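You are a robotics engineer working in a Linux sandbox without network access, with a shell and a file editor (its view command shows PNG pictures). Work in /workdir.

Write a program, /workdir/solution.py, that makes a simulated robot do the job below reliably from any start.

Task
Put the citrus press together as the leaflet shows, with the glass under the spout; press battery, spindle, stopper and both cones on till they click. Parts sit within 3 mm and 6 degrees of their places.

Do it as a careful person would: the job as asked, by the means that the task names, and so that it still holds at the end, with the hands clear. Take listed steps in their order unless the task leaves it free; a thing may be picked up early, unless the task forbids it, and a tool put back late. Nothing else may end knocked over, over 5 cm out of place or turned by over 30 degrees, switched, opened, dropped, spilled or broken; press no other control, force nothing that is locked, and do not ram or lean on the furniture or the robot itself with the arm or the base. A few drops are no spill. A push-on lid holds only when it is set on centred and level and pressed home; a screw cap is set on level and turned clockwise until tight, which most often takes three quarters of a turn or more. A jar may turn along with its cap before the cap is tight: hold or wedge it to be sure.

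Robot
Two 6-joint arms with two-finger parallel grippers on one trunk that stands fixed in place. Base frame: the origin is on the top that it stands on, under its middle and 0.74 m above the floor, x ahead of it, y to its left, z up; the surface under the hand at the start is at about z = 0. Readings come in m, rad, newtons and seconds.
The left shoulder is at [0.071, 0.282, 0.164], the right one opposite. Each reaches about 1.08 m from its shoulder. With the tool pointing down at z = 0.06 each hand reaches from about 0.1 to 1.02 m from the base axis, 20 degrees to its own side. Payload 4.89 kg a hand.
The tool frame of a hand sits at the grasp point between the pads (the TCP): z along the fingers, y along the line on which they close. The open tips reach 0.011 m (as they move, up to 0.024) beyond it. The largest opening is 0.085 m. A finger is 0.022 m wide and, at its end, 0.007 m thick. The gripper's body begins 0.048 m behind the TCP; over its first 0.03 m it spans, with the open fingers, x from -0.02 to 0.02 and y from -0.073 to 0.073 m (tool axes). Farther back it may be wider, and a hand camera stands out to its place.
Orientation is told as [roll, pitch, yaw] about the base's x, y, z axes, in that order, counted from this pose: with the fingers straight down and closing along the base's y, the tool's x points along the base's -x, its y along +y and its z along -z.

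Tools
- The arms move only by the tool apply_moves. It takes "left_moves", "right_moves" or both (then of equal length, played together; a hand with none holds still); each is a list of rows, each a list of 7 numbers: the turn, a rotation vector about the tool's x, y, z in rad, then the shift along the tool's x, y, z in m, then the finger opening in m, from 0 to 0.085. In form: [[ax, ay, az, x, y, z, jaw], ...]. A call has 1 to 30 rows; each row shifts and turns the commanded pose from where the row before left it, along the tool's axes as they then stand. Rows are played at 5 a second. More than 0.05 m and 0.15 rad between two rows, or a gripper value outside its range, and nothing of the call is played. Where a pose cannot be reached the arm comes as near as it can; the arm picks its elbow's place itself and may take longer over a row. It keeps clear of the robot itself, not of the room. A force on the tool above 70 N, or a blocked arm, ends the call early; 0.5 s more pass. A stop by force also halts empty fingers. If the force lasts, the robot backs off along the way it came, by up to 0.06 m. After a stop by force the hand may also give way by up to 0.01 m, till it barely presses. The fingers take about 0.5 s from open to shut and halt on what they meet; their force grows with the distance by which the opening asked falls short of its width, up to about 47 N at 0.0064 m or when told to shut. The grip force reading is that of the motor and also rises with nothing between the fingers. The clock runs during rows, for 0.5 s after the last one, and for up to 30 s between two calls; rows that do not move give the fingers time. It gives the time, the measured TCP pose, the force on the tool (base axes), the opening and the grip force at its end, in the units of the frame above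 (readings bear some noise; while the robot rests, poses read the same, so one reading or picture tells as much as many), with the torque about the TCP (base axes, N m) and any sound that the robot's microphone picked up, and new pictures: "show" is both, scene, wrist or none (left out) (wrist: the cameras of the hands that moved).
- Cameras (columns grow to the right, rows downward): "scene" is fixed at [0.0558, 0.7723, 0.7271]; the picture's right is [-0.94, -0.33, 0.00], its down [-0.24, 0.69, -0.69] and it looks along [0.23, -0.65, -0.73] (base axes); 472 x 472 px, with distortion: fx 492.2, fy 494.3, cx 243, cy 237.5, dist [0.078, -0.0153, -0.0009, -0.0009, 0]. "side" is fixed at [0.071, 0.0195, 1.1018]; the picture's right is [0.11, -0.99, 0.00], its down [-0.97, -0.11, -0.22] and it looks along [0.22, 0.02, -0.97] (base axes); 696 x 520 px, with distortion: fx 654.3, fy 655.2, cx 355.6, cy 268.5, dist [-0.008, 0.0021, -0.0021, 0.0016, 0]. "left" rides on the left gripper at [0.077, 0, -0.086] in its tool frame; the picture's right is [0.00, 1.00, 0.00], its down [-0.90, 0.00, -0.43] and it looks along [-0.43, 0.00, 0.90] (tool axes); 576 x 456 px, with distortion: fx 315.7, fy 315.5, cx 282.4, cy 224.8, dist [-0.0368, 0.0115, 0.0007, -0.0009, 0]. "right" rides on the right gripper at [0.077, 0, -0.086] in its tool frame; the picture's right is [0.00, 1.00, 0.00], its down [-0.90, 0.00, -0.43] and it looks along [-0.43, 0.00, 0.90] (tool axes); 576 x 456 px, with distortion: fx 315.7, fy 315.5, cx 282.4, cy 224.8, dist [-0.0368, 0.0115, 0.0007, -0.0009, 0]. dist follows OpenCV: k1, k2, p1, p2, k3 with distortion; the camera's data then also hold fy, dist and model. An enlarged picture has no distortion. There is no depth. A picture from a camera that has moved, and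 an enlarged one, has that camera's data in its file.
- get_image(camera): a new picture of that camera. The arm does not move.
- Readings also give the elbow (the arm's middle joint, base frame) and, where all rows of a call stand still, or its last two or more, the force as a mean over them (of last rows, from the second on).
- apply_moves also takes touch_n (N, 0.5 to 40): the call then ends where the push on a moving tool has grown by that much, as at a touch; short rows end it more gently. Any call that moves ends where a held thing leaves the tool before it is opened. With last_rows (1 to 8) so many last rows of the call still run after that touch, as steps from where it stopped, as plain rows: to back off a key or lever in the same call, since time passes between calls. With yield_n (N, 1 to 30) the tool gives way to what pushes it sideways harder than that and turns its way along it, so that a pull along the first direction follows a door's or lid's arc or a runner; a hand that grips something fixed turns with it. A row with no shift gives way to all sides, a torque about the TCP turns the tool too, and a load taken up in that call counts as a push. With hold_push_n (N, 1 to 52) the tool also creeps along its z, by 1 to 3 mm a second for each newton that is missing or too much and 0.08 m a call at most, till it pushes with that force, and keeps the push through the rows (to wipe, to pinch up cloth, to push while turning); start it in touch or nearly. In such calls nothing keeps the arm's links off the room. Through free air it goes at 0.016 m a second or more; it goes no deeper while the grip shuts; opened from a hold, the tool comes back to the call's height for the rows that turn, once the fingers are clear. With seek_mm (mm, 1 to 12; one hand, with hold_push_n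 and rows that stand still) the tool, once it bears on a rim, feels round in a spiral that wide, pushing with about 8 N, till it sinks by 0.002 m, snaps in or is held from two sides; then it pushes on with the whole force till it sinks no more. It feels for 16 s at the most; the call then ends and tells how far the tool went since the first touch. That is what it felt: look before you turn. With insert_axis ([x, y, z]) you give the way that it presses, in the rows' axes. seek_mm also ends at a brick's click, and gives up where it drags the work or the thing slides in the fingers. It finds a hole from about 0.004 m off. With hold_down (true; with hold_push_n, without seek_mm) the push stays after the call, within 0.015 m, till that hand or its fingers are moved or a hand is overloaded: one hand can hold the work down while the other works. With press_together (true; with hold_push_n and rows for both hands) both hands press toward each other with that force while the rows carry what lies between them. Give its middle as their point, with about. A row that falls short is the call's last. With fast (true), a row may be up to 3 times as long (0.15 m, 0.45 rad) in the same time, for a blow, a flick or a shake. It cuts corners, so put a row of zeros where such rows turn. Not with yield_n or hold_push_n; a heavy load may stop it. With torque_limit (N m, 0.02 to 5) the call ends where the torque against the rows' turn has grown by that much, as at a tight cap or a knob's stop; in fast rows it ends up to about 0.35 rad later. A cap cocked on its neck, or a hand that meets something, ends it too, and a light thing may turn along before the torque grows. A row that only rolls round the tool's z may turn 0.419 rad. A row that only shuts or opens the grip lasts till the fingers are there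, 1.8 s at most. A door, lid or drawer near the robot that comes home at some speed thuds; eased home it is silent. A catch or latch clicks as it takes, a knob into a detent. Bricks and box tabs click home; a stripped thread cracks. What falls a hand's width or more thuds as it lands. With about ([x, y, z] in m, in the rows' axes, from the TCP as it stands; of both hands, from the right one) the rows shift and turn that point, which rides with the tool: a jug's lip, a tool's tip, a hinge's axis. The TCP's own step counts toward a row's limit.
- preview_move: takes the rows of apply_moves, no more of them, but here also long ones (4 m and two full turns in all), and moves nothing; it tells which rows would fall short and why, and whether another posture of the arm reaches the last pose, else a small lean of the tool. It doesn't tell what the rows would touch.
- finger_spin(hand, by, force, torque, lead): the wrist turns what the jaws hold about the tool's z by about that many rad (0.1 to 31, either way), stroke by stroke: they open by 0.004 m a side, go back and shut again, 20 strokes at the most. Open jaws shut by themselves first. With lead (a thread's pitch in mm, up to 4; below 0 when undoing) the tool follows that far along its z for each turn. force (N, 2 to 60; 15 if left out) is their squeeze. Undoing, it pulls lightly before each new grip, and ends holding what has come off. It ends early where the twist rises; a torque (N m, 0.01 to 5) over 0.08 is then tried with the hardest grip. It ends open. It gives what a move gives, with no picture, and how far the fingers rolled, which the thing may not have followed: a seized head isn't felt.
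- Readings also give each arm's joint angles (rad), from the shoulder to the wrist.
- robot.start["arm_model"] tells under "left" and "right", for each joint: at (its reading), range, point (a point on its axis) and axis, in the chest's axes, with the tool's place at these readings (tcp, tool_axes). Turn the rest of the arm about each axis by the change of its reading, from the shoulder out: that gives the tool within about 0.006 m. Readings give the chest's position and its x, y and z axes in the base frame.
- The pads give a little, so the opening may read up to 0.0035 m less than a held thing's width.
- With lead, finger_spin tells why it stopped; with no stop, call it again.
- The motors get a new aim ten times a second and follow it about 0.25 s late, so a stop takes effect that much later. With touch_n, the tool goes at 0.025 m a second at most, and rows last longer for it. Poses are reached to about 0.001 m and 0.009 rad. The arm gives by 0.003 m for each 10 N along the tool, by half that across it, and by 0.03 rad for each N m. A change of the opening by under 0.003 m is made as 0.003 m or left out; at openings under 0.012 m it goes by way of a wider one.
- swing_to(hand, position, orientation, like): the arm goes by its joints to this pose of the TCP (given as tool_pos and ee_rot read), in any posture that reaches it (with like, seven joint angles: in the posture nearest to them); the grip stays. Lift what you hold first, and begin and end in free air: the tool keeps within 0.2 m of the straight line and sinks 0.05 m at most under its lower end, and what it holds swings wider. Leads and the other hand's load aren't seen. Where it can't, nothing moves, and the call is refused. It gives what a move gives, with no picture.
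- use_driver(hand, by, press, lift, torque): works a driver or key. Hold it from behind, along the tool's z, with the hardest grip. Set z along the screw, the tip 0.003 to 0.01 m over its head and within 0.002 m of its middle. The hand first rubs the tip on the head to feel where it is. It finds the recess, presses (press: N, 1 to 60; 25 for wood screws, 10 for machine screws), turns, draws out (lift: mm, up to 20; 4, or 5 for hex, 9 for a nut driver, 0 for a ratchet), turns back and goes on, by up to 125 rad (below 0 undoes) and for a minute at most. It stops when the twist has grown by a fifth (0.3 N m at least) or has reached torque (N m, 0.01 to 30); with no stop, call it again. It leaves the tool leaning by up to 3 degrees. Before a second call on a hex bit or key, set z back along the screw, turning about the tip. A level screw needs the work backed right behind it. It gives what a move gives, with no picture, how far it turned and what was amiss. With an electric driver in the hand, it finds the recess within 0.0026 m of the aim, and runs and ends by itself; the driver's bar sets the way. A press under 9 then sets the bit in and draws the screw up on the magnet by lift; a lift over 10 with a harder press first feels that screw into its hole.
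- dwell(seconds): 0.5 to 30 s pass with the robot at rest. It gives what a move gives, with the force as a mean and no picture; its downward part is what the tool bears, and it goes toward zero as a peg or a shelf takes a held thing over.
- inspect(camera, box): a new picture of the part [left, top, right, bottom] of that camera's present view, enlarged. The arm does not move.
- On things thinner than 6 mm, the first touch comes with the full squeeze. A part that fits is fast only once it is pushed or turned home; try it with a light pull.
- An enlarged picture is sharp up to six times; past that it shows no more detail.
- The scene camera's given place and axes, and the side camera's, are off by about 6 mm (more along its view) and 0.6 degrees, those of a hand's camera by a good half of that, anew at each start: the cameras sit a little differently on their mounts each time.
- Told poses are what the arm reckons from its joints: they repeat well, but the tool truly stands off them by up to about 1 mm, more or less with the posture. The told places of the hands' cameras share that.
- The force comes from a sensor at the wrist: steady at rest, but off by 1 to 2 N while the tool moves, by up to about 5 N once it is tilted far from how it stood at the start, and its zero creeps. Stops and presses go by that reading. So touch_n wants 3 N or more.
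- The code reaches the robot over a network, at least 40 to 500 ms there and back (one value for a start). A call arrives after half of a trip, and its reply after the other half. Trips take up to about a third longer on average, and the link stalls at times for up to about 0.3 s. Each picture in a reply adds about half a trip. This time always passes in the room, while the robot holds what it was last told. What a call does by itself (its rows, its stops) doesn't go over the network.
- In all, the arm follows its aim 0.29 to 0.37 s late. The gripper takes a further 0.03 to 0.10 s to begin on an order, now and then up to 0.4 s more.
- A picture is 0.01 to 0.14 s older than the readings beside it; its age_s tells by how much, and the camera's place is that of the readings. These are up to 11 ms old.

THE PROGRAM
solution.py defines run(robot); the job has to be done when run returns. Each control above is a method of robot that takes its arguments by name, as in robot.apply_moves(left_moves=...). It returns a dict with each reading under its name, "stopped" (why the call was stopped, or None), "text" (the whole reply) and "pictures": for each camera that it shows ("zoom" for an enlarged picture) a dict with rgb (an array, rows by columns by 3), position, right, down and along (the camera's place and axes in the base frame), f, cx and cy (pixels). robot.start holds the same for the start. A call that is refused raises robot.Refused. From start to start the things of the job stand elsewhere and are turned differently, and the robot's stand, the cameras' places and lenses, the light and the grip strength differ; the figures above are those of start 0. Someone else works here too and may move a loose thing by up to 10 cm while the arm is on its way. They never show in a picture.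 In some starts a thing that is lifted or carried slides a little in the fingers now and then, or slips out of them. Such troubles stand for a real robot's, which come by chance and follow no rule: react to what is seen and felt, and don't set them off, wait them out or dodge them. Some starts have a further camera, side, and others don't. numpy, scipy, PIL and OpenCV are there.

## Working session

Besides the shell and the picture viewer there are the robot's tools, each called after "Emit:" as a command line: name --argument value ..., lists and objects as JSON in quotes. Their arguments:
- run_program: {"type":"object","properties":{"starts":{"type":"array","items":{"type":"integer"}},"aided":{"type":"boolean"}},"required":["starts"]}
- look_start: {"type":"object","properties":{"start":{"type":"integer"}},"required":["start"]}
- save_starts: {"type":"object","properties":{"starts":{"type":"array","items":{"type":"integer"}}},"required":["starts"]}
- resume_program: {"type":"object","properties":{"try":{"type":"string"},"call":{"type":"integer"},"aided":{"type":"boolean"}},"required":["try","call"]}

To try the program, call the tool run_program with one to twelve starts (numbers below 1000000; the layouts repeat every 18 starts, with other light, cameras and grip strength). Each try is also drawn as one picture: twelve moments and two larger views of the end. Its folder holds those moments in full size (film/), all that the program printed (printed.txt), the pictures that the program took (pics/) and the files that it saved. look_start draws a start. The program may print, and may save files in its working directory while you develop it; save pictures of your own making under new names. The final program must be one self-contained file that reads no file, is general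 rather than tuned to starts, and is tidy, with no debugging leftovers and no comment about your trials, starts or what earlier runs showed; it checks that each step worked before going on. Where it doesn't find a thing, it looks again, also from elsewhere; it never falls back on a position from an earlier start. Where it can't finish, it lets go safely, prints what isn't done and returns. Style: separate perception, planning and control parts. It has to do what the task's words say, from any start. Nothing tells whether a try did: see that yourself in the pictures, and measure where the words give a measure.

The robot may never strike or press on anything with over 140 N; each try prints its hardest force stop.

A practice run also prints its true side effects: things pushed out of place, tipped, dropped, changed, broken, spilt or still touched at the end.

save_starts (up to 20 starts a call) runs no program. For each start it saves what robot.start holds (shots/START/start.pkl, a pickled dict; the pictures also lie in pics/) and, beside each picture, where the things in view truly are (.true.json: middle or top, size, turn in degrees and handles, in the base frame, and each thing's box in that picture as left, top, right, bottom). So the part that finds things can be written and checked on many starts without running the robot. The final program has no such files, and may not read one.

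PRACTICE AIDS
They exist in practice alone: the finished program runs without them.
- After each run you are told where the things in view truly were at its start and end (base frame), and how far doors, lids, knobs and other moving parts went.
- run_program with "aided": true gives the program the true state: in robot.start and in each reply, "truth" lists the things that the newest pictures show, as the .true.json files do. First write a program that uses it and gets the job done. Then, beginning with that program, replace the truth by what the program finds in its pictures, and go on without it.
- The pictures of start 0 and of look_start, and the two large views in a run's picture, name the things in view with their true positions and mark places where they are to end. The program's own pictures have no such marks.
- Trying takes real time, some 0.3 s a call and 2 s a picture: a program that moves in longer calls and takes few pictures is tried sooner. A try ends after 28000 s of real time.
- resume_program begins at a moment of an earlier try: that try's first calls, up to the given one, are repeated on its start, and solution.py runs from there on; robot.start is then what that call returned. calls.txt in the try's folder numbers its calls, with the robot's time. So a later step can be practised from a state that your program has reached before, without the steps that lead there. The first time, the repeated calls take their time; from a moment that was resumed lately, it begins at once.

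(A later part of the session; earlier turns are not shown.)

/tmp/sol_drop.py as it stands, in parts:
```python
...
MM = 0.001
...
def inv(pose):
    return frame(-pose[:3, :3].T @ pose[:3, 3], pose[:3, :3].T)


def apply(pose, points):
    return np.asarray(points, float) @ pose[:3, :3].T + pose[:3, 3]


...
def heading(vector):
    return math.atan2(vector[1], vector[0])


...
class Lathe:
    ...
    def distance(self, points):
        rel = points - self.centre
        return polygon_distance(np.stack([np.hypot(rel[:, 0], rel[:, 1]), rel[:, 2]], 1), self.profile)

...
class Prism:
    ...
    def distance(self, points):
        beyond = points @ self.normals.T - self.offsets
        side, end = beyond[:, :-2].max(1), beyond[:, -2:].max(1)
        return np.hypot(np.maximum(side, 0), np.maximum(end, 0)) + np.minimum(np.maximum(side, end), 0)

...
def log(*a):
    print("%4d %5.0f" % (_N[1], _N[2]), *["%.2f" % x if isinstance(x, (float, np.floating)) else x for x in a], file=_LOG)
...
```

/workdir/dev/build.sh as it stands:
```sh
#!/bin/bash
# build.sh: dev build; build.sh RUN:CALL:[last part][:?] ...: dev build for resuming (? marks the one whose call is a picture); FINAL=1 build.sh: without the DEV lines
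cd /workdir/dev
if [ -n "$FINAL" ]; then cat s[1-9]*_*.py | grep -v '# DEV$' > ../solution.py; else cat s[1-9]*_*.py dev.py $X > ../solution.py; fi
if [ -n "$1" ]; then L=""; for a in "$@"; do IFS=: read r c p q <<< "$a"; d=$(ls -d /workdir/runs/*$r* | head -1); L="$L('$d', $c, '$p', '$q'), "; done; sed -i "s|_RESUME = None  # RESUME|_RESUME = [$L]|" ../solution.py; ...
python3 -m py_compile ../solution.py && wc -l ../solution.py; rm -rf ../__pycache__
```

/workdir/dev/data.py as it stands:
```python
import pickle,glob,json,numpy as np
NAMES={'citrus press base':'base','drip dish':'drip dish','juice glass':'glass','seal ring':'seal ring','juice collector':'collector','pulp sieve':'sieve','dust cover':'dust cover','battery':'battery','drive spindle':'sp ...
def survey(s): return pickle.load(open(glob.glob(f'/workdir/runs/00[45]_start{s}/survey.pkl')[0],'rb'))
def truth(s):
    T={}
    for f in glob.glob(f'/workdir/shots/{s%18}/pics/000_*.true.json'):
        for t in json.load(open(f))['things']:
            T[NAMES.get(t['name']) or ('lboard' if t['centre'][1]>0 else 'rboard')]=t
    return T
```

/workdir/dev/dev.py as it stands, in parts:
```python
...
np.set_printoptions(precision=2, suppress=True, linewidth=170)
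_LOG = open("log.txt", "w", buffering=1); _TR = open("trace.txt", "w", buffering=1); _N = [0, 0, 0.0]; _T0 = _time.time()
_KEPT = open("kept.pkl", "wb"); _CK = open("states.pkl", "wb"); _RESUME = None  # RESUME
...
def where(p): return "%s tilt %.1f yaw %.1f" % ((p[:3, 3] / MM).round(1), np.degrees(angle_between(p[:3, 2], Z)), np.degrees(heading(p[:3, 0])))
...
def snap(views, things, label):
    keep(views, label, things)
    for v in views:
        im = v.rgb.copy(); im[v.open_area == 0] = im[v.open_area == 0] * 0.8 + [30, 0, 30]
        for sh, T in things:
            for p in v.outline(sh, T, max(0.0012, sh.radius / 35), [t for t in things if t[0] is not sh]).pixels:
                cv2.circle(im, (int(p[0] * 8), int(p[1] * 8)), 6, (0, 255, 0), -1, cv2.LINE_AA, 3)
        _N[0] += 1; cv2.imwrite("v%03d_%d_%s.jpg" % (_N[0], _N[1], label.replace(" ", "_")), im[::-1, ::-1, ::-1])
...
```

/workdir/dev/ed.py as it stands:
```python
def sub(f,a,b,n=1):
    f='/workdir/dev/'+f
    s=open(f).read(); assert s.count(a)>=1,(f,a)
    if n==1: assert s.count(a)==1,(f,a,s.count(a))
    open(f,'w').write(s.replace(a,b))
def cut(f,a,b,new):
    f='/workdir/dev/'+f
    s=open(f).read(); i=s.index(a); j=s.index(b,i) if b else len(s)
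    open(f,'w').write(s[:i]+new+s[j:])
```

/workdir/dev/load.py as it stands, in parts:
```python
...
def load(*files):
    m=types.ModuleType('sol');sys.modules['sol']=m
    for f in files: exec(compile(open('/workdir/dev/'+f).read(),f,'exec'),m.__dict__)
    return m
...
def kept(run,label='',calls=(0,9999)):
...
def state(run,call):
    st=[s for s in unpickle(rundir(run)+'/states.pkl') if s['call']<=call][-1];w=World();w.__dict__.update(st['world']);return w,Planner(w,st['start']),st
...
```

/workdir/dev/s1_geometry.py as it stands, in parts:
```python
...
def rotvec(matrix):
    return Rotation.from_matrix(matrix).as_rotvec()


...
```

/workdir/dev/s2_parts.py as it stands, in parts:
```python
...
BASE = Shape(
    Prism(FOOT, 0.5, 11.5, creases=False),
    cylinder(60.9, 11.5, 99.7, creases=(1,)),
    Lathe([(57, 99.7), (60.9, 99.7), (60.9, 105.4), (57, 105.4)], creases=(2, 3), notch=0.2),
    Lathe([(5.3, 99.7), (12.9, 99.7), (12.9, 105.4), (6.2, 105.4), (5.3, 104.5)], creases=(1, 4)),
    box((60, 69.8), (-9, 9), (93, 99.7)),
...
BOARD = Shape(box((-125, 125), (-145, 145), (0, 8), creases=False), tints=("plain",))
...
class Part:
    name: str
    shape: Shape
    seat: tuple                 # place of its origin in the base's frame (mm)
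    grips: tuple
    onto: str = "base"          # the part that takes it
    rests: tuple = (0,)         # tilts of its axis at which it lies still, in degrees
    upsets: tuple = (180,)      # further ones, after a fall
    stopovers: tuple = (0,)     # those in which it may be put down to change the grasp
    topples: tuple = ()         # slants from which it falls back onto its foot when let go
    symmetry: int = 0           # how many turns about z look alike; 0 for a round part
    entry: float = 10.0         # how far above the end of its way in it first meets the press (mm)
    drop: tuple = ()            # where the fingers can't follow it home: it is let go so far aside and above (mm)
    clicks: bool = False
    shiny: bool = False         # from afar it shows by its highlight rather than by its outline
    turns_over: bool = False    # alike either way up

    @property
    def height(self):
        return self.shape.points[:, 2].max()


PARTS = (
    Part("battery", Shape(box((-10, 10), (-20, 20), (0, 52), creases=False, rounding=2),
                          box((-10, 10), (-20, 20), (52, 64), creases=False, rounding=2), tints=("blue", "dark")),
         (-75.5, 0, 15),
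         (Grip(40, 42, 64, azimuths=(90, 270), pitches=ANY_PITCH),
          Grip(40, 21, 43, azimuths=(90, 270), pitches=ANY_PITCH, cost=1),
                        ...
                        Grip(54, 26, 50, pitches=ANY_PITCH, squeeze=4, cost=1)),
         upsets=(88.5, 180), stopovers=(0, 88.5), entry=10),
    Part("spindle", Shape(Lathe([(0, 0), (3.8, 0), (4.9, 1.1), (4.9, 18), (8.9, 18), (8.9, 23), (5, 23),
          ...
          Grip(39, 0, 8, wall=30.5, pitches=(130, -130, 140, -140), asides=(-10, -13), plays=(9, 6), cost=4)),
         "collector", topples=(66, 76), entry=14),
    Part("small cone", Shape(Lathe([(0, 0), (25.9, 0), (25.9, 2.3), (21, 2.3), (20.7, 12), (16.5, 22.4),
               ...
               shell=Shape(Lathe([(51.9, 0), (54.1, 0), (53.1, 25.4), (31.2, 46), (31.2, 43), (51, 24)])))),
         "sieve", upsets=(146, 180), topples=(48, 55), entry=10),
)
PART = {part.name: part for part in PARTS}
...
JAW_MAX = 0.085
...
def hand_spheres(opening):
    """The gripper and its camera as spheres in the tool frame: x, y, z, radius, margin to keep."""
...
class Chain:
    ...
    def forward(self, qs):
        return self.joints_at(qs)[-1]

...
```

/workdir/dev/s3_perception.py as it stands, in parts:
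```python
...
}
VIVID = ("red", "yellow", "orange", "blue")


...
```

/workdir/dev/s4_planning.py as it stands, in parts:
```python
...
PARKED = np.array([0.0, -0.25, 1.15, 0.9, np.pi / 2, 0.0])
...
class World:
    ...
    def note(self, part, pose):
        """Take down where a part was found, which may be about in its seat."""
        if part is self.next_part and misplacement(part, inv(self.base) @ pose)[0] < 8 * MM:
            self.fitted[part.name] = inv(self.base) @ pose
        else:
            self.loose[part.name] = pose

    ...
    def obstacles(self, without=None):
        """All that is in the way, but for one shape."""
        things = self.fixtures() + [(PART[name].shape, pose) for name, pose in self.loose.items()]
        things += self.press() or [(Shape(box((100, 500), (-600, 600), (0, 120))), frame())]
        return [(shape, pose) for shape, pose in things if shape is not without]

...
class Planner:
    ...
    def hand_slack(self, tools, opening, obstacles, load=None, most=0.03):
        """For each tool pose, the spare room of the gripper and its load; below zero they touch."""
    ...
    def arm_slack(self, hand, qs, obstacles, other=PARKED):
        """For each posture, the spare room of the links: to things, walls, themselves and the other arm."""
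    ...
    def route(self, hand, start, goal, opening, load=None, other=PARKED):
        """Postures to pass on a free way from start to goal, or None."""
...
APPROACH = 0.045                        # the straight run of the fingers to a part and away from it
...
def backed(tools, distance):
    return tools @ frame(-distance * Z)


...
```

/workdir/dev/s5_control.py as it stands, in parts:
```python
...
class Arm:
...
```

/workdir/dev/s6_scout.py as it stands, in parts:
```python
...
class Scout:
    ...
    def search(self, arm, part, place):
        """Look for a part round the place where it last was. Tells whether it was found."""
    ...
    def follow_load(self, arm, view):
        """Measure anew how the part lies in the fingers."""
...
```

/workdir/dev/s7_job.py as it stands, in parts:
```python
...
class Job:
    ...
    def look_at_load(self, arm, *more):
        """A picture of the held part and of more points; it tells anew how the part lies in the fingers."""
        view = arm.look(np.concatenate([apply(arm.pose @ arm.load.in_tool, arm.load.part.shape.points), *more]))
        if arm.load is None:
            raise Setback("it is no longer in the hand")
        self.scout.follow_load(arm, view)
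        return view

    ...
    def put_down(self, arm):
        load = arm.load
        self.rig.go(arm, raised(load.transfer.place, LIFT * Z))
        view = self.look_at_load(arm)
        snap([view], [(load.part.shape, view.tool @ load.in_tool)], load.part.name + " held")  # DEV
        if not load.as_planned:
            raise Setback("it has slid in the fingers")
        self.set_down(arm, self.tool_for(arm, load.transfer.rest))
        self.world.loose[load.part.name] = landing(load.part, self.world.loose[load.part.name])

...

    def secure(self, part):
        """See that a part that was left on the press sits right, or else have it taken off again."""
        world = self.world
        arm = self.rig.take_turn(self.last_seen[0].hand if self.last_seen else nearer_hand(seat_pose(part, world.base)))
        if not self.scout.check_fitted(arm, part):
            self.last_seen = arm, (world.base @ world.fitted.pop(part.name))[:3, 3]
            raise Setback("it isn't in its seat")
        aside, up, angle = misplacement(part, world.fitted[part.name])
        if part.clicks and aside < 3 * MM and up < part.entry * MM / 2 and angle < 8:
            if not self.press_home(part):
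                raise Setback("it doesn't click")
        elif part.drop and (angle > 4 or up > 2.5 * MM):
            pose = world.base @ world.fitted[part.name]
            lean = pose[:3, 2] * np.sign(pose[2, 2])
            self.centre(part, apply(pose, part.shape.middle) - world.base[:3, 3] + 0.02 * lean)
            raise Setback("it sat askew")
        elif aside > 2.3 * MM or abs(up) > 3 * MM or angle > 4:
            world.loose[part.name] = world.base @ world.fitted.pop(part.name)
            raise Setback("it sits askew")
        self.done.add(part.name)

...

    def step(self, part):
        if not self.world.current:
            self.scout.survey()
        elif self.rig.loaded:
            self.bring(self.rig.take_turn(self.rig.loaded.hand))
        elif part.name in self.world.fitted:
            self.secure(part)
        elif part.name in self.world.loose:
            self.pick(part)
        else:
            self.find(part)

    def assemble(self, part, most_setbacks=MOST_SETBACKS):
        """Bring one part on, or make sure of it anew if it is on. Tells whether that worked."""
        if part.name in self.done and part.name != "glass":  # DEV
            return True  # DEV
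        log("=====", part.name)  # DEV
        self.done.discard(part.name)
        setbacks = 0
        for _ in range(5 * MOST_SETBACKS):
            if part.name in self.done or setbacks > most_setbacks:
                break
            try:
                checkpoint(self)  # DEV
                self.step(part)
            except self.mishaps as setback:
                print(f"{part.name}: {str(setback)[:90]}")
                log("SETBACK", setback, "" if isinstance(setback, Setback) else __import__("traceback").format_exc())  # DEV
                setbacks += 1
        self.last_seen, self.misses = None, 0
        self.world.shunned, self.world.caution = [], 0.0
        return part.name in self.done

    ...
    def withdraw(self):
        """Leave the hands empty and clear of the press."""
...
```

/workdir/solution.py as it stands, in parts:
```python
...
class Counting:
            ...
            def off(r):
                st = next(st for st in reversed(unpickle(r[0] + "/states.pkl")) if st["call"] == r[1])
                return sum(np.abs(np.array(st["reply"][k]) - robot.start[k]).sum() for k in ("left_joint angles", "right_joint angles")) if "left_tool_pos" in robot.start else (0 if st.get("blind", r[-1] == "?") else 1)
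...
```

```bash
cd /workdir/runs; python3 - <<'E'
import glob,re,collections,numpy as np
seat={'drip dish':(100,0),'glass':(100,0),'seal ring':(0,0),'collector':(0,0),'sieve':(0,0),'dust cover':(0,0)}
for d in sorted(glob.glob('039_*')+glob.glob('040_*'),key=lambda s:int(s.split('start')[1])):
    o=[];cur=None
    for l in open(d+'/log.txt'):
        if '=====' in l: cur=l.split('===== ')[1].strip()
        m=re.search(r'seated ([\d.]+) \[(.*?)\] tilt ([\d.]+) yaw (\S+)',l)
        if m and cur in seat:
            p=np.array(m[2].split(),float)[:2]-seat[cur]
            o.append('%s %.1f,%.1f'%(cur[:2],*p)+(' y%s'%m[4] if cur=='collector' else ''))
    print(d[9:],'|'.join(o))
E
f(){ sed -n "/===== $2/,/===== $3/p" $1/log.txt | grep -v " @$" | grep -v " base 0" | cut -c1-150; }; f 040_start99 sieve small;  f 040_start105 spindle seal; f 040_start102 battery drip | tail -n +16 | head -12
```

```text
90 dr 0.1,0.2|gl -0.1,0.9|se -0.0,0.5|gl 0.0,1.5|co -0.1,0.3 y-2.7|si 0.4,-0.5|du 0.4,-0.0|gl -0.2,1.6
91 dr 0.9,0.1|gl -0.2,0.1|se 0.5,0.0|gl -0.1,0.2|co -0.5,0.2 y0.4|si -2.3,-1.9|si -0.5,0.3|du 0.1,0.2|gl -0.1,-0.1
92 dr -0.1,0.3|gl 0.1,-0.0|se 0.1,0.0|gl 0.2,-0.2|co 0.1,0.0 y-0.1|si 0.7,0.2|du 1.0,0.7|gl 0.3,-1.2
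93 dr -0.3,0.7|gl 0.8,1.0|se -0.7,0.3|gl 0.6,0.9|co -0.3,0.0 y-0.2|si -0.3,0.1|du 0.2,-0.1|gl 1.0,0.9
94 dr -0.4,-0.1|gl 0.6,-0.5|se -0.1,0.5|gl 0.6,-0.7|co 0.4,-0.4 y-0.2|si -0.4,0.0|du -0.1,0.1|gl 0.7,-0.7
95 dr 1.0,0.2|gl 0.1,-0.4|se -0.0,-0.1|gl 0.2,0.1|co 0.3,-0.4 y-0.7|si 0.7,0.2|du 0.7,1.3|gl 0.2,-0.0
96 dr 0.4,0.3|gl 0.0,-0.2|se -0.0,-0.4|gl -0.1,-0.2|co -0.8,0.3 y-0.0|si 0.1,0.6|du 0.6,0.2|gl 0.0,0.0
97 dr 0.1,-0.4|gl -0.7,-0.4|se 0.2,0.4|gl -0.6,-0.5|co 0.5,0.0 y0.4|si 0.4,0.5|du 0.4,1.0|gl -0.5,-0.9
98 dr -0.7,-0.3|gl -0.2,0.5|se -0.6,0.0|gl -0.2,0.6|co 1.0,0.0 y-0.7|si 0.2,0.4|du 0.6,-0.3|gl 0.0,-0.4
99 dr -0.4,0.1|gl 0.3,0.1|se 0.2,0.0|gl 0.8,0.1|co 0.4,-0.2 y-0.1|si 0.9,-0.2|du 1.6,0.6|gl 1.0,0.6
100 dr 0.4,-0.3|gl -0.5,0.8|se 0.6,-0.1|gl -0.4,0.3|co 0.2,0.2 y-0.2|si -0.3,0.3|du -0.4,-0.4|gl -0.8,0.1
101 dr -0.3,-0.2|gl 0.1,-0.5|se -0.4,0.0|gl 0.3,-0.7|co 0.1,0.0 y0.7|si -0.3,0.8|du 0.2,0.6|gl 0.2,-0.9
102 dr -0.3,0.2|gl 0.2,0.2|se 0.4,0.5|gl 0.0,-0.4|co -0.4,0.3 y-0.4|si -1.2,0.4|du -0.8,0.6|gl -0.2,-0.2
103 dr -0.5,0.6|gl -0.2,-0.1|se -0.4,0.1|gl 0.2,-0.2|co 0.3,-0.3 y-0.1|si -0.0,-0.4|du -0.7,-0.1|gl 0.6,-1.2
104 dr -0.4,0.5|gl 0.1,-0.2|se 0.2,-0.0|gl 0.1,-0.2|co 0.3,-0.2 y0.4|si 0.2,-0.0|du -0.3,0.5|gl 0.4,-0.3
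105 dr 0.0,0.2|gl -0.2,-0.7|se -0.3,0.2|gl -0.2,-0.5|co -0.6,0.2 y-0.5|si -0.1,0.8|du -0.4,0.8|gl 0.7,-0.8
106 dr -1.2,0.2|gl 0.0,-0.7|se -0.2,0.3|gl 0.5,-0.5|co -0.4,0.2 y0.5|si 1.3,1.7|du 0.2,0.9|gl 0.9,-0.4
107 dr -0.5,-0.7|gl 0.0,-0.3|se -0.1,0.1|gl 0.0,-0.1|co -0.1,-0.3 y0.3|si -1.6,1.6|du 0.3,0.7|gl 0.0,-1.0
 350   694 ===== sieve
 350   694 SETBACK there is no free way for the arm 
 358   720 close look 0.71 [453.9 291.1   8.1] tilt 0.0 yaw -0.0 d[0.2 0.1 0.6] r[-0. -0.  0.]
 358   720 plan left 0.6 w3 open 20 tilt 0/0 seat
 362   728 pre-grasp 0.67 d[-0.1  0.1 -0.2] r[-0.  0.  0.]
 369   740 in hand 0.51 187 d[-0.6  0.9  1.1] r[-1.  -0.1 -0. ]
 369   740 collector 0.60 92 d[ 0.  -0.3  0.2] r[ 0.  -0.   0.1]
 372   744 in hand 0.58 187 d[0.  0.  0.1] r[-0.1 -0.  -0. ]
 372   744 collector 0.61 115 d[ 0.1 -0.2  0.1] r[0.  0.  0.2]
 374   747 touch at [-0.1   0.03 -0.26] force [0.9 0.  1.2]
 383   760 seated 0.61 [  0.9  -0.2 119.5] tilt 0.1 yaw 0.0
 383   760 ===== small cone
 161   330 ===== spindle
 168   358 settled 0.60 [338.   35.5  11.4] tilt 96.0 yaw -16.7
 168   358 close look 0.53 [338.   35.5  11.4] tilt 96.0 yaw -16.7 d[0.5 0.9 1.1] r[-0.2  0.   0.7]
 168   358 plan left 13.6 w10 open 19 tilt 36/60 seat
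 172   373 pre-grasp 0.64 d[ 0.3  0.3 -0. ] r[-0.  0. -0.]
 174   378 SETBACK the fingers don't get to it 
 181   394 settled 0.57 [337.9  35.5  11.3] tilt 96.0 yaw -16.4
 181   394 close look 0.48 [337.9  35.5  11.3] tilt 96.0 yaw -16.4 d[-0.1  0.1 -0.1] r[ 0.1 -0.  -0.3]
 181   394 plan left 14.3 w10 open 19 tilt 26/70 seat
 185   405 pre-grasp 0.46 d[-0.5 -0.2 -0.1] r[ 0.  -0.   0.2]
 187   410 SETBACK the fingers don't get to it 
 194   434 close look 0.66 [337.3  34.7  11.5] tilt 96.0 yaw -16.7 d[-0.6 -0.9  0.1] r[-0.   0.   0.1]
 194   434 plan right 13.0 w10 open 15 tilt 36/60 seat
 198   448 pre-grasp 0.74 d[ 0.2  0.4 -0.1] r[-0.   0.  -0.1]
 205   460 in hand 0.65 27 d[0.3 0.2 0.4] r[-0.1  0.6 -0.2]
 208   465 in hand 0.67 32 d[-0.   0.2 -0.1] r[-0.  -0.2 -0. ]
 210   469 touch at [0.4  0.56 1.99] force [-3.2  0.   2. ]
 211   470 press 15 at [0.9  0.56 1.89] force [-4.4  0.2  2.9] False
 212   473 press 25 at [ 1.2   1.36 -7.71] force [-4.5  0.1 25.7] True
 214   476 ===== seal ring
  45    66 glass 0.62 [ 441.5 -341.1    8.3] tilt 0.0 yaw 0.0
  51   108 settled 0.56 [ 316.6 -377.8   18.6] tilt 90.0 yaw 32.1
  51   108 close look 0.53 [ 316.6 -377.8   18.6] tilt 90.0 yaw 32.1 d[0.3 0.1 0.3] r[ 0.   0.  -0.1]
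  51   108 plan right 9.1 w40 open 55 tilt 0/0 rest [407.4 -47.4  10. ] tilt 90.0 yaw 95.5
  55   122 pre-grasp 0.70 d[-0.5 -0.2 -0.2] r[-0.   0.   0.2]
  63   139 in hand 0.82 75 d[-0.3  0.   0.3] r[0.1 0.1 0.1]
  65   143 down at [0.4  0.88 0.17] force [0.  0.4 0.6]
  74   158 settled 0.57 [407.5 -46.7  10.5] tilt 90.0 yaw -44.6
  74   158 close look 0.54 [407.5 -46.7  10.5] tilt 90.0 yaw -44.6 d[-0.2 -0.1  0.3] r[-0.  -0.1  0. ]
  74   158 plan right 7.5 w40 open 55 tilt 40/50 seat
  78   168 pre-grasp 0.49 d[-0.1  0.  -0.1] r[0.  0.  0.1]
  80   172 SETBACK the fingers don't get to it 
```

```bash
cd /workdir/runs; awk '$1>=171 && $1<=174 || $1>=184 && $1<=187 || $1>=197 && $1<=200 || $1>=209 && $1<=214' 040_start105/trace.txt | cut -c1-220; echo; awk '$1>=76 && $1<=80 || $1>=89 && $1<=94' 040_start102/trace.txt | cut -c1-220; sed -n '/ 80 /,/== drip/p' 040_start102/log.txt | grep -v " @$" | grep -v " base 0" | cut -c1-150 | head -8; awk '$1>=343 && $1<=352' 040_start99/trace.txt | cut -c1-200
```

```text
171 left 2 {} jaw 19.0 open 19.1 grip 0 pos [250.2  51.8  62.6] err [-0.01 -0.13  0.48] F [3.4 0.4 0.1] 
173 left 10 {'touch_n': 6.0} jaw 19.0 open 19.1 grip 0 pos [271.   48.1  33.8] err [-5.53  0.67  8.12] F [3.4 0.9 1.7] {'stopped': 'stopped in row 10 (left hand): touch'}
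174 left 3 {} jaw 19.0 open 19.1 grip 0 pos [249.9  52.8  62.3] err [-0.63  0.48  0.21] F [3.1 0.1 0.3] 
184 left 2 {} jaw 19.0 open 18.8 grip 0 pos [260.6  50.4  66.7] err [-0.57  0.12  0.26] F [2.7 0.5 0.7] 
186 left 10 {'touch_n': 6.0} jaw 19.0 open 18.8 grip 0 pos [277.7  45.8  32.5] err [-2.27 -0.31  6.63] F [1.9 1.3 0.2] {'stopped': 'stopped in row 10 (left hand): touch'}
187 left 4 {} jaw 19.0 open 18.8 grip 0 pos [260.5  50.7  66.1] err [-0.09  0.92 -0.21] F [ 1.3 -0.4  0.3] 
197 right 2 {} jaw 15.0 open 14.9 grip 0 pos [249.7  50.8  62.1] err [ 0.14 -0.56 -0.04] F [ 2.   0.8 -1.5] 
199 right 9 {'touch_n': 6.0} jaw 15.0 open 14.9 grip 0 pos [275.4  47.5  26.5] err [-0.33  0.65  0.89] F [0.  2.9 1. ] 
200 right 2 {} jaw 0.0 open 9.6 grip 38 pos [275.4  46.6  26.3] err [-0.33 -0.25  0.69] F [2.2 2.3 1.3] 
209 right 2 {'touch_n': 6.0} jaw 0.0 open 9.6 grip 38 pos [ 330.2 -102.2  169.6] err [0.4  0.36 0.29] F [-3.1  0.   0.7] 
210 right 10 {'touch_n': 6} jaw 0.0 open 9.6 grip 38 pos [ 330.2 -102.   151.3] err [0.4  0.56 9.99] F [-3.2  0.   2. ] {'stopped': 'stopped in row 9 (right hand): touch'}
211 right 7 {'touch_n': 15} jaw 0.0 open 9.6 grip 38 pos [ 330.7 -102.   151.2] err [ 0.5   0.   13.14] F [-4.4  0.2  2.9] {'stopped': 'stopped in row 4 (right hand): touch'}
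212 right 9 {'touch_n': 25} jaw 0.0 open 9.6 grip 37 pos [ 331.  -101.2  141.6] err [0.3  0.8  7.04] F [-4.5  0.1 25.7] {'heard': 'snap'}
213 right 2 {} jaw 18.0 open 18.8 grip 0 pos [ 331.  -101.2  141.5] err [0.3  0.8  6.94] F [-3.4  0.4  0.9] 
214 right 4 {} jaw 18.0 open 18.8 grip 0 pos [367.3 -89.  157.2] err [ 0.12 -0.03 -0.26] F [-3.4 -0.1  0.2] 

76 right 22 {} jaw 55.0 open 55.1 grip 0 pos [ 474.3 -113.1   60.2] err [-0.47  0.13  0.11] F [ 0.9  0.4 -0.5] 
77 right 2 {} jaw 55.0 open 55.1 grip 0 pos [ 474.3 -113.1   60.3] err [-0.47  0.13  0.21] F [ 1.1  0.5 -0.7] 
79 right 10 {'touch_n': 6.0} jaw 55.0 open 55.1 grip 0 pos [459.2 -98.1  35. ] err [ 5.01 -5.32  9.53] F [ 1.5  0.5 -0.5] {'stopped': 'stopped in row 10 (right hand): touch'}
80 right 3 {} jaw 55.0 open 55.1 grip 0 pos [ 475.  -113.9   60. ] err [ 0.21 -0.82  0.06] F [ 1.2  0.9 -1. ] 
89 right 20 {} jaw 49.0 open 49.1 grip 0 pos [ 474.9 -113.8   60.3] err [-0.46 -0.31  0.29] F [ 1.3  0.9 -0.6] 
90 right 2 {} jaw 49.0 open 49.1 grip 0 pos [ 474.9 -113.7   60.5] err [-0.46 -0.21  0.49] F [ 1.   1.2 -0.7] 
92 right 10 {'touch_n': 6.0} jaw 49.0 open 49.1 grip 0 pos [453.4 -92.3  24.6] err [-0.97  0.79 -0.79] F [ 1.5  0.5 -0.6] 
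93 right 2 {} jaw 30.0 open 40.0 grip 47 pos [453.5 -92.4  24.8] err [-0.87  0.69 -0.59] F [1.7 0.6 0. ] 
94 right 3 {} jaw 30.0 open 40.0 grip 47 pos [453.8 -92.4  47.1] err [-0.57  0.69 -0.29] F [ 1.3  0.6 -2.3] 
  80   172 SETBACK the fingers don't get to it 
  87   183 close look 0.67 [408.1 -46.9  10.4] tilt 90.0 yaw -44.7 d[ 0.7 -0.2 -0.1] r[ 0.   0.  -0.1]
  87   183 plan right 9.5 w40 open 49 tilt 40/50 seat
  91   192 pre-grasp 0.47 d[-0.6 -0.1 -0.1] r[0.  0.  0.1]
  98   205 in hand 0.28 72 d[ 0.1 -0.1  0.2] r[0.  0.2 0.1]
 101   209 in hand 0.21 72 d[ 0.  -0.1 -0.1] r[0.  0.1 0. ]
 103   212 touch at [-0.25 -0.31 19.33] force [ 0.4  1.6 -1.1]
 104   214 firmer at [-0.55  0.19  9.83] force [ 1.1  2.1 -3. ]
343 right 7 {'touch_n': 6} jaw 10.0 open 19.4 grip 34 pos [ 238.3 -108.5  139.4] err [ 0.47 -0.36 16.75] F [0.  0.7 2.3] {'stopped': 'stopped in row 4 (right hand): touch'}
344 right 9 {'touch_n': 11} jaw 10.0 open 19.4 grip 34 pos [ 237.  -107.4  131.8] err [-0.83  0.74  9.15] F [1.5 0.7 4.7] {'stopped': 'stopped in row 8 (right hand): touch'}
345 right 2 {'touch_n': 4} jaw 10.0 open 19.4 grip 34 pos [ 238.1 -108.2  131.9] err [ 0.16 -0.06 -0.4 ] F [-0.4  1.   3.8] 
346 right 7 {'touch_n': 15} jaw 10.0 open 19.4 grip 34 pos [ 237.5 -107.8  131.2] err [-0.44  0.34 11.4 ] F [-0.4  0.8  7.2] {'stopped': 'stopped in row 5 (right hand): touch'}
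347 right 8 {'touch_n': 25} jaw 10.0 open 19.4 grip 34 pos [ 236.3 -108.2  129.8] err [-1.2 -0.4 13.9] F [-0.8  0.   8.8] {'stopped': 'stopped in row 7 (right hand): touch'}
348 right 9 {'touch_n': 36} jaw 10.0 open 19.4 grip 34 pos [ 235.4 -109.   123.2] err [-0.9  -0.8  11.15] F [-6.4  3.3 41.8] {'heard': 'snap'}
349 right 2 {} jaw 28.0 open 28.4 grip 0 pos [ 235.3 -109.1  123.2] err [-1.   -0.9  11.15] F [0.9 0.7 2.8] 
350 right 4 {} jaw 28.0 open 28.4 grip 0 pos [ 198.9 -114.8  133. ] err [ 1.98 -0.86 -0.07] F [0.8 0.6 2. ] 
351 right 25 {} jaw 28.0 open 28.4 grip 0 pos [ 371.1 -283.9  575.9] err [ 9.28  2.3  -1.56] F [ 1.1 -0.3  0.7] 
352 left 11 {} jaw 28.0 open 28.1 grip 0 pos [497.9 291.8 143.5] err [-1.05  0.75 -0.43] F [ 0.9 -0.1  0.5] 
```

```bash
cd /workdir/dev; cat vm.py | head -20; ls ../runs/040_start102 | grep -E "^v0(0[0-9]|1[0-2])" | tr '\n' ' '; ls ../runs/040_start105 | grep -i spindle | tr '\n' ' '
```

```text
# vm.py RUN first last | RUN n n n ... : montage of debug pictures
import sys,glob,os
from PIL import Image,ImageDraw
import numpy as np
d=glob.glob(f'/workdir/runs/*{sys.argv[1]}*')[-1];fs=sorted(glob.glob(d+'/v*.jpg'));sel=[]
for a in sys.argv[2:]:
    if a.replace("-","").isdigit():
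        lo,hi=(a.split('-')*2)[:2];sel+=[f for f in fs if int(lo)<=int(os.path.basename(f)[1:4])<=int(hi)]
    else: sel+=[f for f in fs if a in os.path.basename(f)]
n=len(sel);cols=min(n,2) if n<=4 else 3 if n<=9 else 4 if n<=16 else 5;w=576 if cols<3 else 1500//cols;h=w*456//576
M=Image.new('RGB',(w*cols,h*((n+cols-1)//cols)))
for k,f in enumerate(sel):
    a=np.asarray(Image.open(f))/255.;im=Image.fromarray((255*a**0.8).astype(np.uint8));im.thumbnail((w,h));ImageDraw.Draw(im).text((3,3),os.path.basename(f)[:-4],fill=(255,255,0));M.paste(im,(k%cols*w,k//cols*h))
M.save('/tmp/m.png')
v001_51_battery_look.jpg v002_51_battery_look.jpg v003_55_battery_pre.jpg v004_63_battery_held.jpg v005_74_battery_look.jpg v006_74_battery_look.jpg v007_78_battery_pre.jpg v008_87_battery_look.jpg v009_87_battery_look.jpg v010_91_battery_pre.jpg v011_98_battery_hover.jpg v012_101_battery_hover.jpg v024_168_spindle_look.jpg v025_168_spindle_look.jpg v026_172_spindle_pre.jpg v027_181_spindle_look.jpg v028_181_spindle_look.jpg v029_185_spindle_pre.jpg v030_194_spindle_look.jpg v031_194_spindle_look.jpg v032_198_spindle_pre.jpg v033_205_spindle_hover.jpg v034_208_spindle_hover.jpg 
```

```bash
cd /workdir/dev; cat > /tmp/q.py <<'E'
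from load import *
for run,call,name,short in (('040_start102',74,'battery',0.012),('040_start105',168,'spindle',0.0098)):
    w,pl,st=state(run,call+6)
    p=PART[name];w.shunned=[]
    k=kept(run,name+' look',(call,call))[0];pose=k['things'][0][1];w.loose[name]=pose
    kk=kept(run,name+' pre',(call,call+5))[0];tool=kk['views'][0].tool
    op=0.055 if name=='battery' else 0.019
    for d in (APPROACH-short,APPROACH):
        t=backed(tool,-d);S=hand_spheres(op);P=apply(t,S[:,:3]);o=[]
        for sh,T in w.obstacles():
            dist=sh.distance(apply(inv(T),P))-S[:,3];j=dist.argmin()
            if dist[j]<0.008:o.append((next((q.name for q in PARTS if q.shape is sh),'base' if sh is BASE else 'board' if sh is BOARD else 'other'),round(dist[j]/MM,1),(S[j,:3]/MM).round().tolist()))
        print(run,(t[:3,3]/MM).round(1),'table',round((P[:,2]-S[:,3]).min()/MM,1),o)
E
./r /tmp/q.py; python3 - <<'E'
from PIL import Image
import glob
fs=['/workdir/runs/040_start102/v007_78_battery_pre.jpg','/workdir/runs/040_start105/v026_172_spindle_pre.jpg','/workdir/runs/040_start105/v027_181_spindle_look.jpg']
M=Image.new('RGB',(1440,380))
for k,f in enumerate(fs):
    im=Image.open(f);im.thumbnail((480,380));M.paste(im,(480*k,0))
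M.save('/tmp/m.png')
E
```

```text
040_start102 [459.4 -98.2  35. ] table 12.9 [('other', np.float64(4.8), [7.0, -57.0, -64.0]), ('battery', np.float64(7.4), [-5.0, -28.0, 14.0])]
040_start102 [453.9 -92.7  25.7] table 3.7 [('other', np.float64(4.3), [7.0, -57.0, -64.0]), ('dust cover', np.float64(5.7), [7.0, 53.0, -34.0]), ('battery', np.float64(7.5), [0.0, -28.0, 7.0])]
040_start105 [270.4  48.1  34. ] table 8.4 [('board', np.float64(2.4), [10.0, 16.0, 23.0]), ('spindle', np.float64(6.0), [10.0, -10.0, 23.0]), ('base', np.float64(4.3), [7.0, -18.0, 20.0]), ('drip dish', np.float64(7.2), [-10.0, -16.0, 23.0])]
040_start105 [276.   47.1  26.1] table 0.5 [('board', np.float64(-1.1), [10.0, 16.0, 18.0]), ('spindle', np.float64(4.4), [0.0, -10.0, 23.0]), ('base', np.float64(-0.3), [0.0, -18.0, 20.0]), ('drip dish', np.float64(4.4), [-7.0, -21.0, 14.0])]
```

View /tmp/m.png

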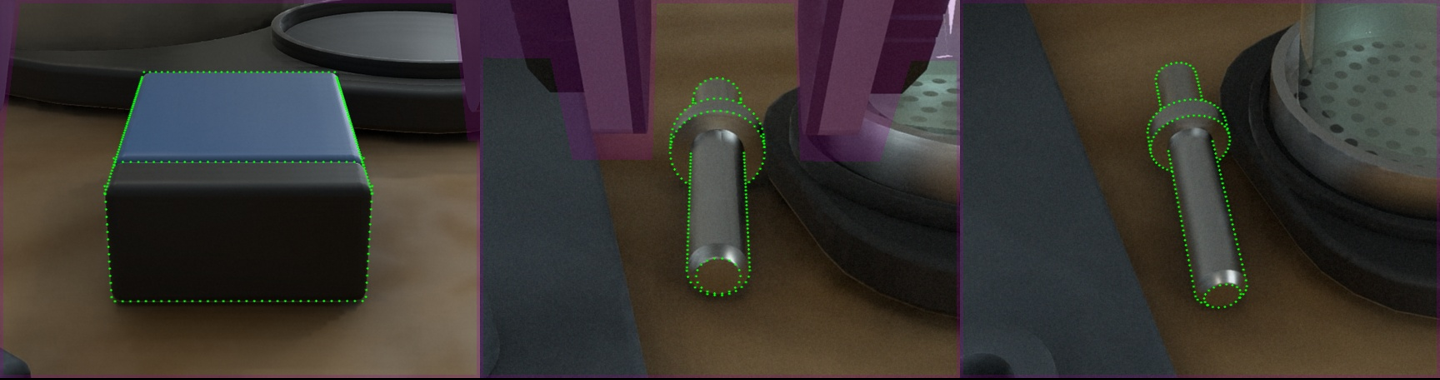

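```bash
cd /workdir/dev; cat > /tmp/q.py <<'E'
from load import *
for s in range(90,108):
    w,pl,st=state('_start%d'%s,60)
    T=truth(s%18+18)
    t=next(v for k,v in T.items() if 'leaflet' in k)
    if s==90: print(t)
    c=np.array(t['centre']);L=w.leaflet
    print(s,(apply(inv(L),c)/MM).round(1),round(np.degrees(heading(L[:3,0])),1),t.get('turn_deg',t.get('turn')),'z',round(L[2,3]/MM,1))
E
./r /tmp/q.py; grep -n "def truth" -A8 data.py
```

```text
{'name': 'citrus press leaflet', 'centre': [0.609, 0.02, 0.133], 'size': [0.42, 0.193, 0.265], 'yaw': -93.0, 'tilt': 0, 'foot_top_z': [0.0, 0.265], 'box': [-17, 160, 217, 462]}
90 [ 96.3 129.6  -0.7] -2.8 None z 3.4
91 [ 96.3 127.2  -0. ] 5.1 None z 5.8
92 [ 96.1 128.9  -0.1] -4.0 None z 4.1
93 [ 96.1 129.2   0.1] 2.6 None z 3.8
94 [ 96.3 129.   -0. ] -1.9 None z 4.0
95 [ 97.2 127.7   0.2] 5.2 None z 5.3
96 [ 96.2 128.2   0.4] 2.6 None z 4.8
97 [ 96.2 129.7  -1.2] -0.9 None z 3.3
98 [ 96.2 129.4  -0.1] 0.5 None z 3.6
99 [ 96.3 129.9  -0. ] -0.3 None z 3.1
100 [ 95.3 130.    1.3] 3.8 None z 3.0
101 [ 95.9 128.1   0.9] -1.1 None z 4.9
102 [ 96.9 128.2  -0.5] -3.8 None z 4.8
103 [ 96.1 129.3   0.9] 1.5 None z 3.7
104 [ 97.  129.   -0.2] -0.5 None z 4.0
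105 [ 96.5 131.4  -1.1] 3.3 None z 1.6
106 [ 97.2 128.9   0.2] 0.4 None z 4.1
107 [ 96.8 128.3   0.4] 1.6 None z 4.7
4:def truth(s):
5-    T={}
6-    for f in glob.glob(f'/workdir/shots/{s%18}/pics/000_*.true.json'):
7-        for t in json.load(open(f))['things']:
8-            T[NAMES.get(t['name']) or ('lboard' if t['centre'][1]>0 else 'rboard')]=t
9-    return T
```

```bash
cd /workdir/runs; grep -l "no free way" */log.txt | tr '\n' ' '; cd ../dev; cat > /tmp/q.py <<'E'
from load import *
w,pl,st=state('040_start99',350)
q=np.delete(np.array(st['reply']['right_joint angles']),2);o=np.delete(np.array(st['reply']['left_joint angles']),2)
ob=w.obstacles();print(q,pl.arm_slack('right',q,ob,o),pl.hand_slack(pl.chains['right'].forward(q),0.0284,ob))
for seed in range(8):
    pl.random=np.random.default_rng(seed);t0=time.time()
    r=pl.route('right',q,PARKED,0.0284,None,o);print(seed,r and len(r),'%.1f'%(time.time()-t0),r and np.array(r[0]-q))
E
./r /tmp/q.py
```

```text
026_start62/log.txt 040_start99/log.txt [1.33 0.23 2.73 3.57 2.52 0.86] [0.] [0.02]
0 2 2.4 [-0.15 -0.41 -0.08 -0.47 -0.76 -0.34]
1 2 1.1 [-0.21 -0.85 -0.32 -0.23 -0.28 -0.4 ]
2 2 0.5 [-0.02 -0.32 -0.16 -0.13 -0.2  -0.29]
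3 2 0.7 [-0.36 -0.84 -0.52 -1.26 -0.05 -0.43]
4 2 3.2 [-0.34 -0.91 -0.39 -1.77 -1.09 -1.13]
5 2 3.8 [-1.08 -1.74 -0.05 -0.86 -0.28 -0.75]
6 2 1.9 [-0.06 -0.5  -0.09 -0.23 -0.13  0.02]
7 2 0.9 [-0.3  -0.83 -0.44 -1.48 -0.15 -0.34]
```

```bash
cd /workdir/dev; python3 - <<'E'
from ed import *
sub('s2_parts.py','''    shiny: bool = False ''','''    roomy: bool = False         # its seat doesn't centre it
    shiny: bool = False ''')
sub('s2_parts.py','stopovers=(0, 88.5), entry=10),','stopovers=(0, 88.5), entry=10, roomy=True),')
sub('s2_parts.py','"collector", topples=(66, 76), entry=14),','"collector", topples=(66, 76), entry=14, roomy=True),')
sub('s2_parts.py','topples=(48, 55), entry=10),','topples=(48, 55), entry=10, roomy=True),')
sub('s7_job.py','''    def secure(self, part):
        """See that a part that was left on the press sits right, or else have it taken off again."""
''','''    def secure(self, part, strict):
        """See that a part that was left on the press sits right, or else have it taken off again.

        strict: whether to keep a wide margin for the error of measurement, where the part has room to lie off.
        """
''')
sub('s7_job.py','elif aside > 2.3 * MM or','elif aside > (1.9 if strict and part.roomy else 2.6) * MM or')
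sub('s7_job.py','def step(self, part):','def step(self, part, strict):')
sub('s7_job.py','            self.secure(part)\n','            self.secure(part, strict)\n')
sub('s7_job.py','''        self.done.discard(part.name)
        setbacks = 0
''','''        first_time, setbacks = part.name not in self.done, 0
        self.done.discard(part.name)
''')
sub('s7_job.py','                self.step(part)\n','                self.step(part, strict=first_time and setbacks < 4)\n')
E
FINAL=1 ./build.sh; cd ..; python3 - <<'E'
import ast,re,collections
src=open('solution.py').read();t=ast.parse(src)
names=collections.Counter()
for n in ast.walk(t):
    if isinstance(n,ast.Name) and isinstance(n.ctx,ast.Load): names[n.id]+=1
    if isinstance(n,ast.Attribute) and isinstance(n.ctx,ast.Load): names[n.attr]+=1
defs=[]
for n in ast.walk(t):
    if isinstance(n,(ast.FunctionDef,ast.ClassDef)): defs.append(n.name)
    if isinstance(n,ast.Attribute) and isinstance(n.ctx,ast.Store): defs.append(n.attr)
    if isinstance(n,(ast.Import,ast.ImportFrom)): defs+=[a.asname or a.name for a in n.names]
    if isinstance(n,ast.AnnAssign): defs.append(n.target.id)
for n in t.body:
    if isinstance(n,ast.Assign):
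        for x in ast.walk(n):
            if isinstance(x,ast.Name) and isinstance(x.ctx,ast.Store): defs.append(x.id)
print('unused',sorted({d for d in defs if not names[d] and not d.startswith('__')}))
for f in ast.walk(t):
    if isinstance(f,ast.FunctionDef):
        loads={x.id for x in ast.walk(f) if isinstance(x,ast.Name) and isinstance(x.ctx,ast.Load)}
        st={x.id for x in ast.walk(f) if isinstance(x,ast.Name) and isinstance(x.ctx,ast.Store)}|{a.arg for a in f.args.args}
        u=st-loads-{'_','self'}
        if u: print(f.name,u)
import builtins
top=set(defs)|set(dir(builtins))
alls={x.id for x in ast.walk(t) if isinstance(x,ast.Name) and isinstance(x.ctx,ast.Store)}|{a.arg for a in ast.walk(t) if isinstance(a,ast.arg)}|{h.name for h in ast.walk(t) if isinstance(h,ast.ExceptHandler)}
print('undefined',{x.id for x in ast.walk(t) if isinstance(x,ast.Name)}-top-alls)
print([ (i+1,len(l)) for i,l in enumerate(src.split('\n')) if len(l)>120])
E
grep -n -i -E "dev|debug|trial|start [0-9]|run [0-9]|pickle|open\(" solution.py | head; head -12 solution.py
```

```text
2476 ../solution.py
unused ['VIVID']
outline {'eye'}
hides {'eye'}
put_down {'view'}
undefined set()
[]
1040:def in_the_open(shape, pose, views, masks):
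1051:    fits = [f for f in fits if f.score > SURE and in_the_open(SOCKET, f.pose, views, masks) > 0.8]
1131:                and (masks is None or in_the_open(shape, pose, views, masks) > 0.6)
1741:                or self.into_the_open(takes, old.pick @ in_tool))
1743:    def into_the_open(self, takes, pose):
import math
from dataclasses import dataclass, replace
from functools import cache, cached_property
from itertools import product

import cv2
import numpy as np
from scipy.optimize import least_squares
from scipy.spatial.transform import Rotation

# ======================================================================================
# Geometry: poses and solids
```

```bash
cd /workdir/dev; python3 - <<'E'
from ed import *
sub('s3_perception.py','VIVID = ("red", "yellow", "orange", "blue")\n','')
sub('s7_job.py','''        view = self.look_at_load(arm)
        snap([view], [(load.part.shape, view.tool @ load.in_tool)], load.part.name + " held")  # DEV
''','''        self.look_at_load(arm)
        snap([_V[0]], [(load.part.shape, _V[0].tool @ load.in_tool)], load.part.name + " held")  # DEV
''')
sub('s7_job.py','''        self.scout.follow_load(arm, view)
''','''        _V[0] = view  # DEV
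        self.scout.follow_load(arm, view)
''')
sub('dev.py','_N = [0, 0, 0.0];','_N = [0, 0, 0.0]; _V = [None];')
sub('s1_geometry.py','''import math
from dataclasses''','''"""Puts the citrus press together in the leaflet's order, with the glass under the spout.

Perception fits models of the parts to the edges in the hand cameras' pictures. Planning chooses the hand, the
grasp and a free way, with a rest on the table where one grasp won't do. Control feels each part into its seat
and presses it till it clicks, if it does. The job checks every step and tries again after a setback.
"""

import math
from dataclasses''')
E
cat > drop.py <<'E'

# practice only: let each part go once at a random place of its way
_dropped = set(); _R = np.random.default_rng(int(_time.time() * 1000) % 100000); _play = Arm.play; _follow = Arm.follow
def follow(self, postures, goal):
    if not self.load or self.load.part.name in _dropped: return _follow(self, postures, goal)
    if self.load.transfer.rest is not None and _R.random() < 0.6: return _follow(self, postures, goal)
    _dropped.add(self.load.part.name); got = []
    self.play = lambda poses: got.extend(poses); _follow(self, postures, goal); del self.play
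    k = int(_R.integers(0, len(got))); rows = []; jaw = min(self.opening + 0.012, JAW_MAX)
    for j, pose in enumerate((got + got[-1:] * 2)[:k + 3][:30]):
        step = inv(self.aim) @ pose; self.aim = pose
        rows.append([*rotvec(step[:3, :3]).tolist(), *step[:3, 3].tolist(), float(self.jaw if j < min(k, 27) else jaw)])
    self.note(self.robot.apply_moves(**{f"{self.hand}_moves": rows})); self.aim = self.pose; self.jaw = jaw
    log("DROP", k, len(got), where(got[k] @ self.load.in_tool)); self.load = None
    return "dropped"
Arm.follow = follow
_assemble = Job.assemble; _failed = set()
def assemble(self, part, most_setbacks=7):
    if part.name in _failed or part.onto in _failed: return True
    if not _assemble(self, part, most_setbacks):
        log("FAILED", part.name); print("FAILED", part.name); _failed.add(part.name)
        if self.rig.loaded: self.withdraw()
        return part.name not in ("collector", "spindle")
    return True
Job.assemble = assemble
_print = print
def print(*a):
    if "FAILED" in a[0] or "ress" in a[0] or "Not in" in a[0]: _print(*a)
E
X=drop.py ./build.sh; grep -n "" ../runs/039_start90/trace.txt | grep "left the tool" | cut -c1-160; cat ../runs/0[23-4]*/trace.txt | grep "left the tool" | awk '{print $3, $4}' | sort | uniq -c | sort -rn | head -20 | tr '\n' ';'
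```

```text
2631 ../solution.py
79:104 right 24 {} jaw 30.0 open 30.2 grip 0 pos [ 376.9 -391.9  148.6] err [ 170.67 -421.68   -5.29] F [-0.3  0.5  0. ] {'stopped': 'stopped in row 5 (right ha
248:316 left 22 {} jaw 0.0 open 0.0 grip 30 pos [412.3 145.9 116.6] err [  87.9   115.84 -105.12] F [-0.2 -0.7  0.7] {'stopped': 'stopped in row 6 (left hand): 
     14 3 {};      2 9 {};      2 23 {};      2 21 {};      1 8 {};      1 5 {};      1 4 {};      1 30 {};      1 28 {};      1 26 {};      1 25 {};      1 24 {};      1 22 {};      1 2 {};      1 14 {};      1 13 {};
```

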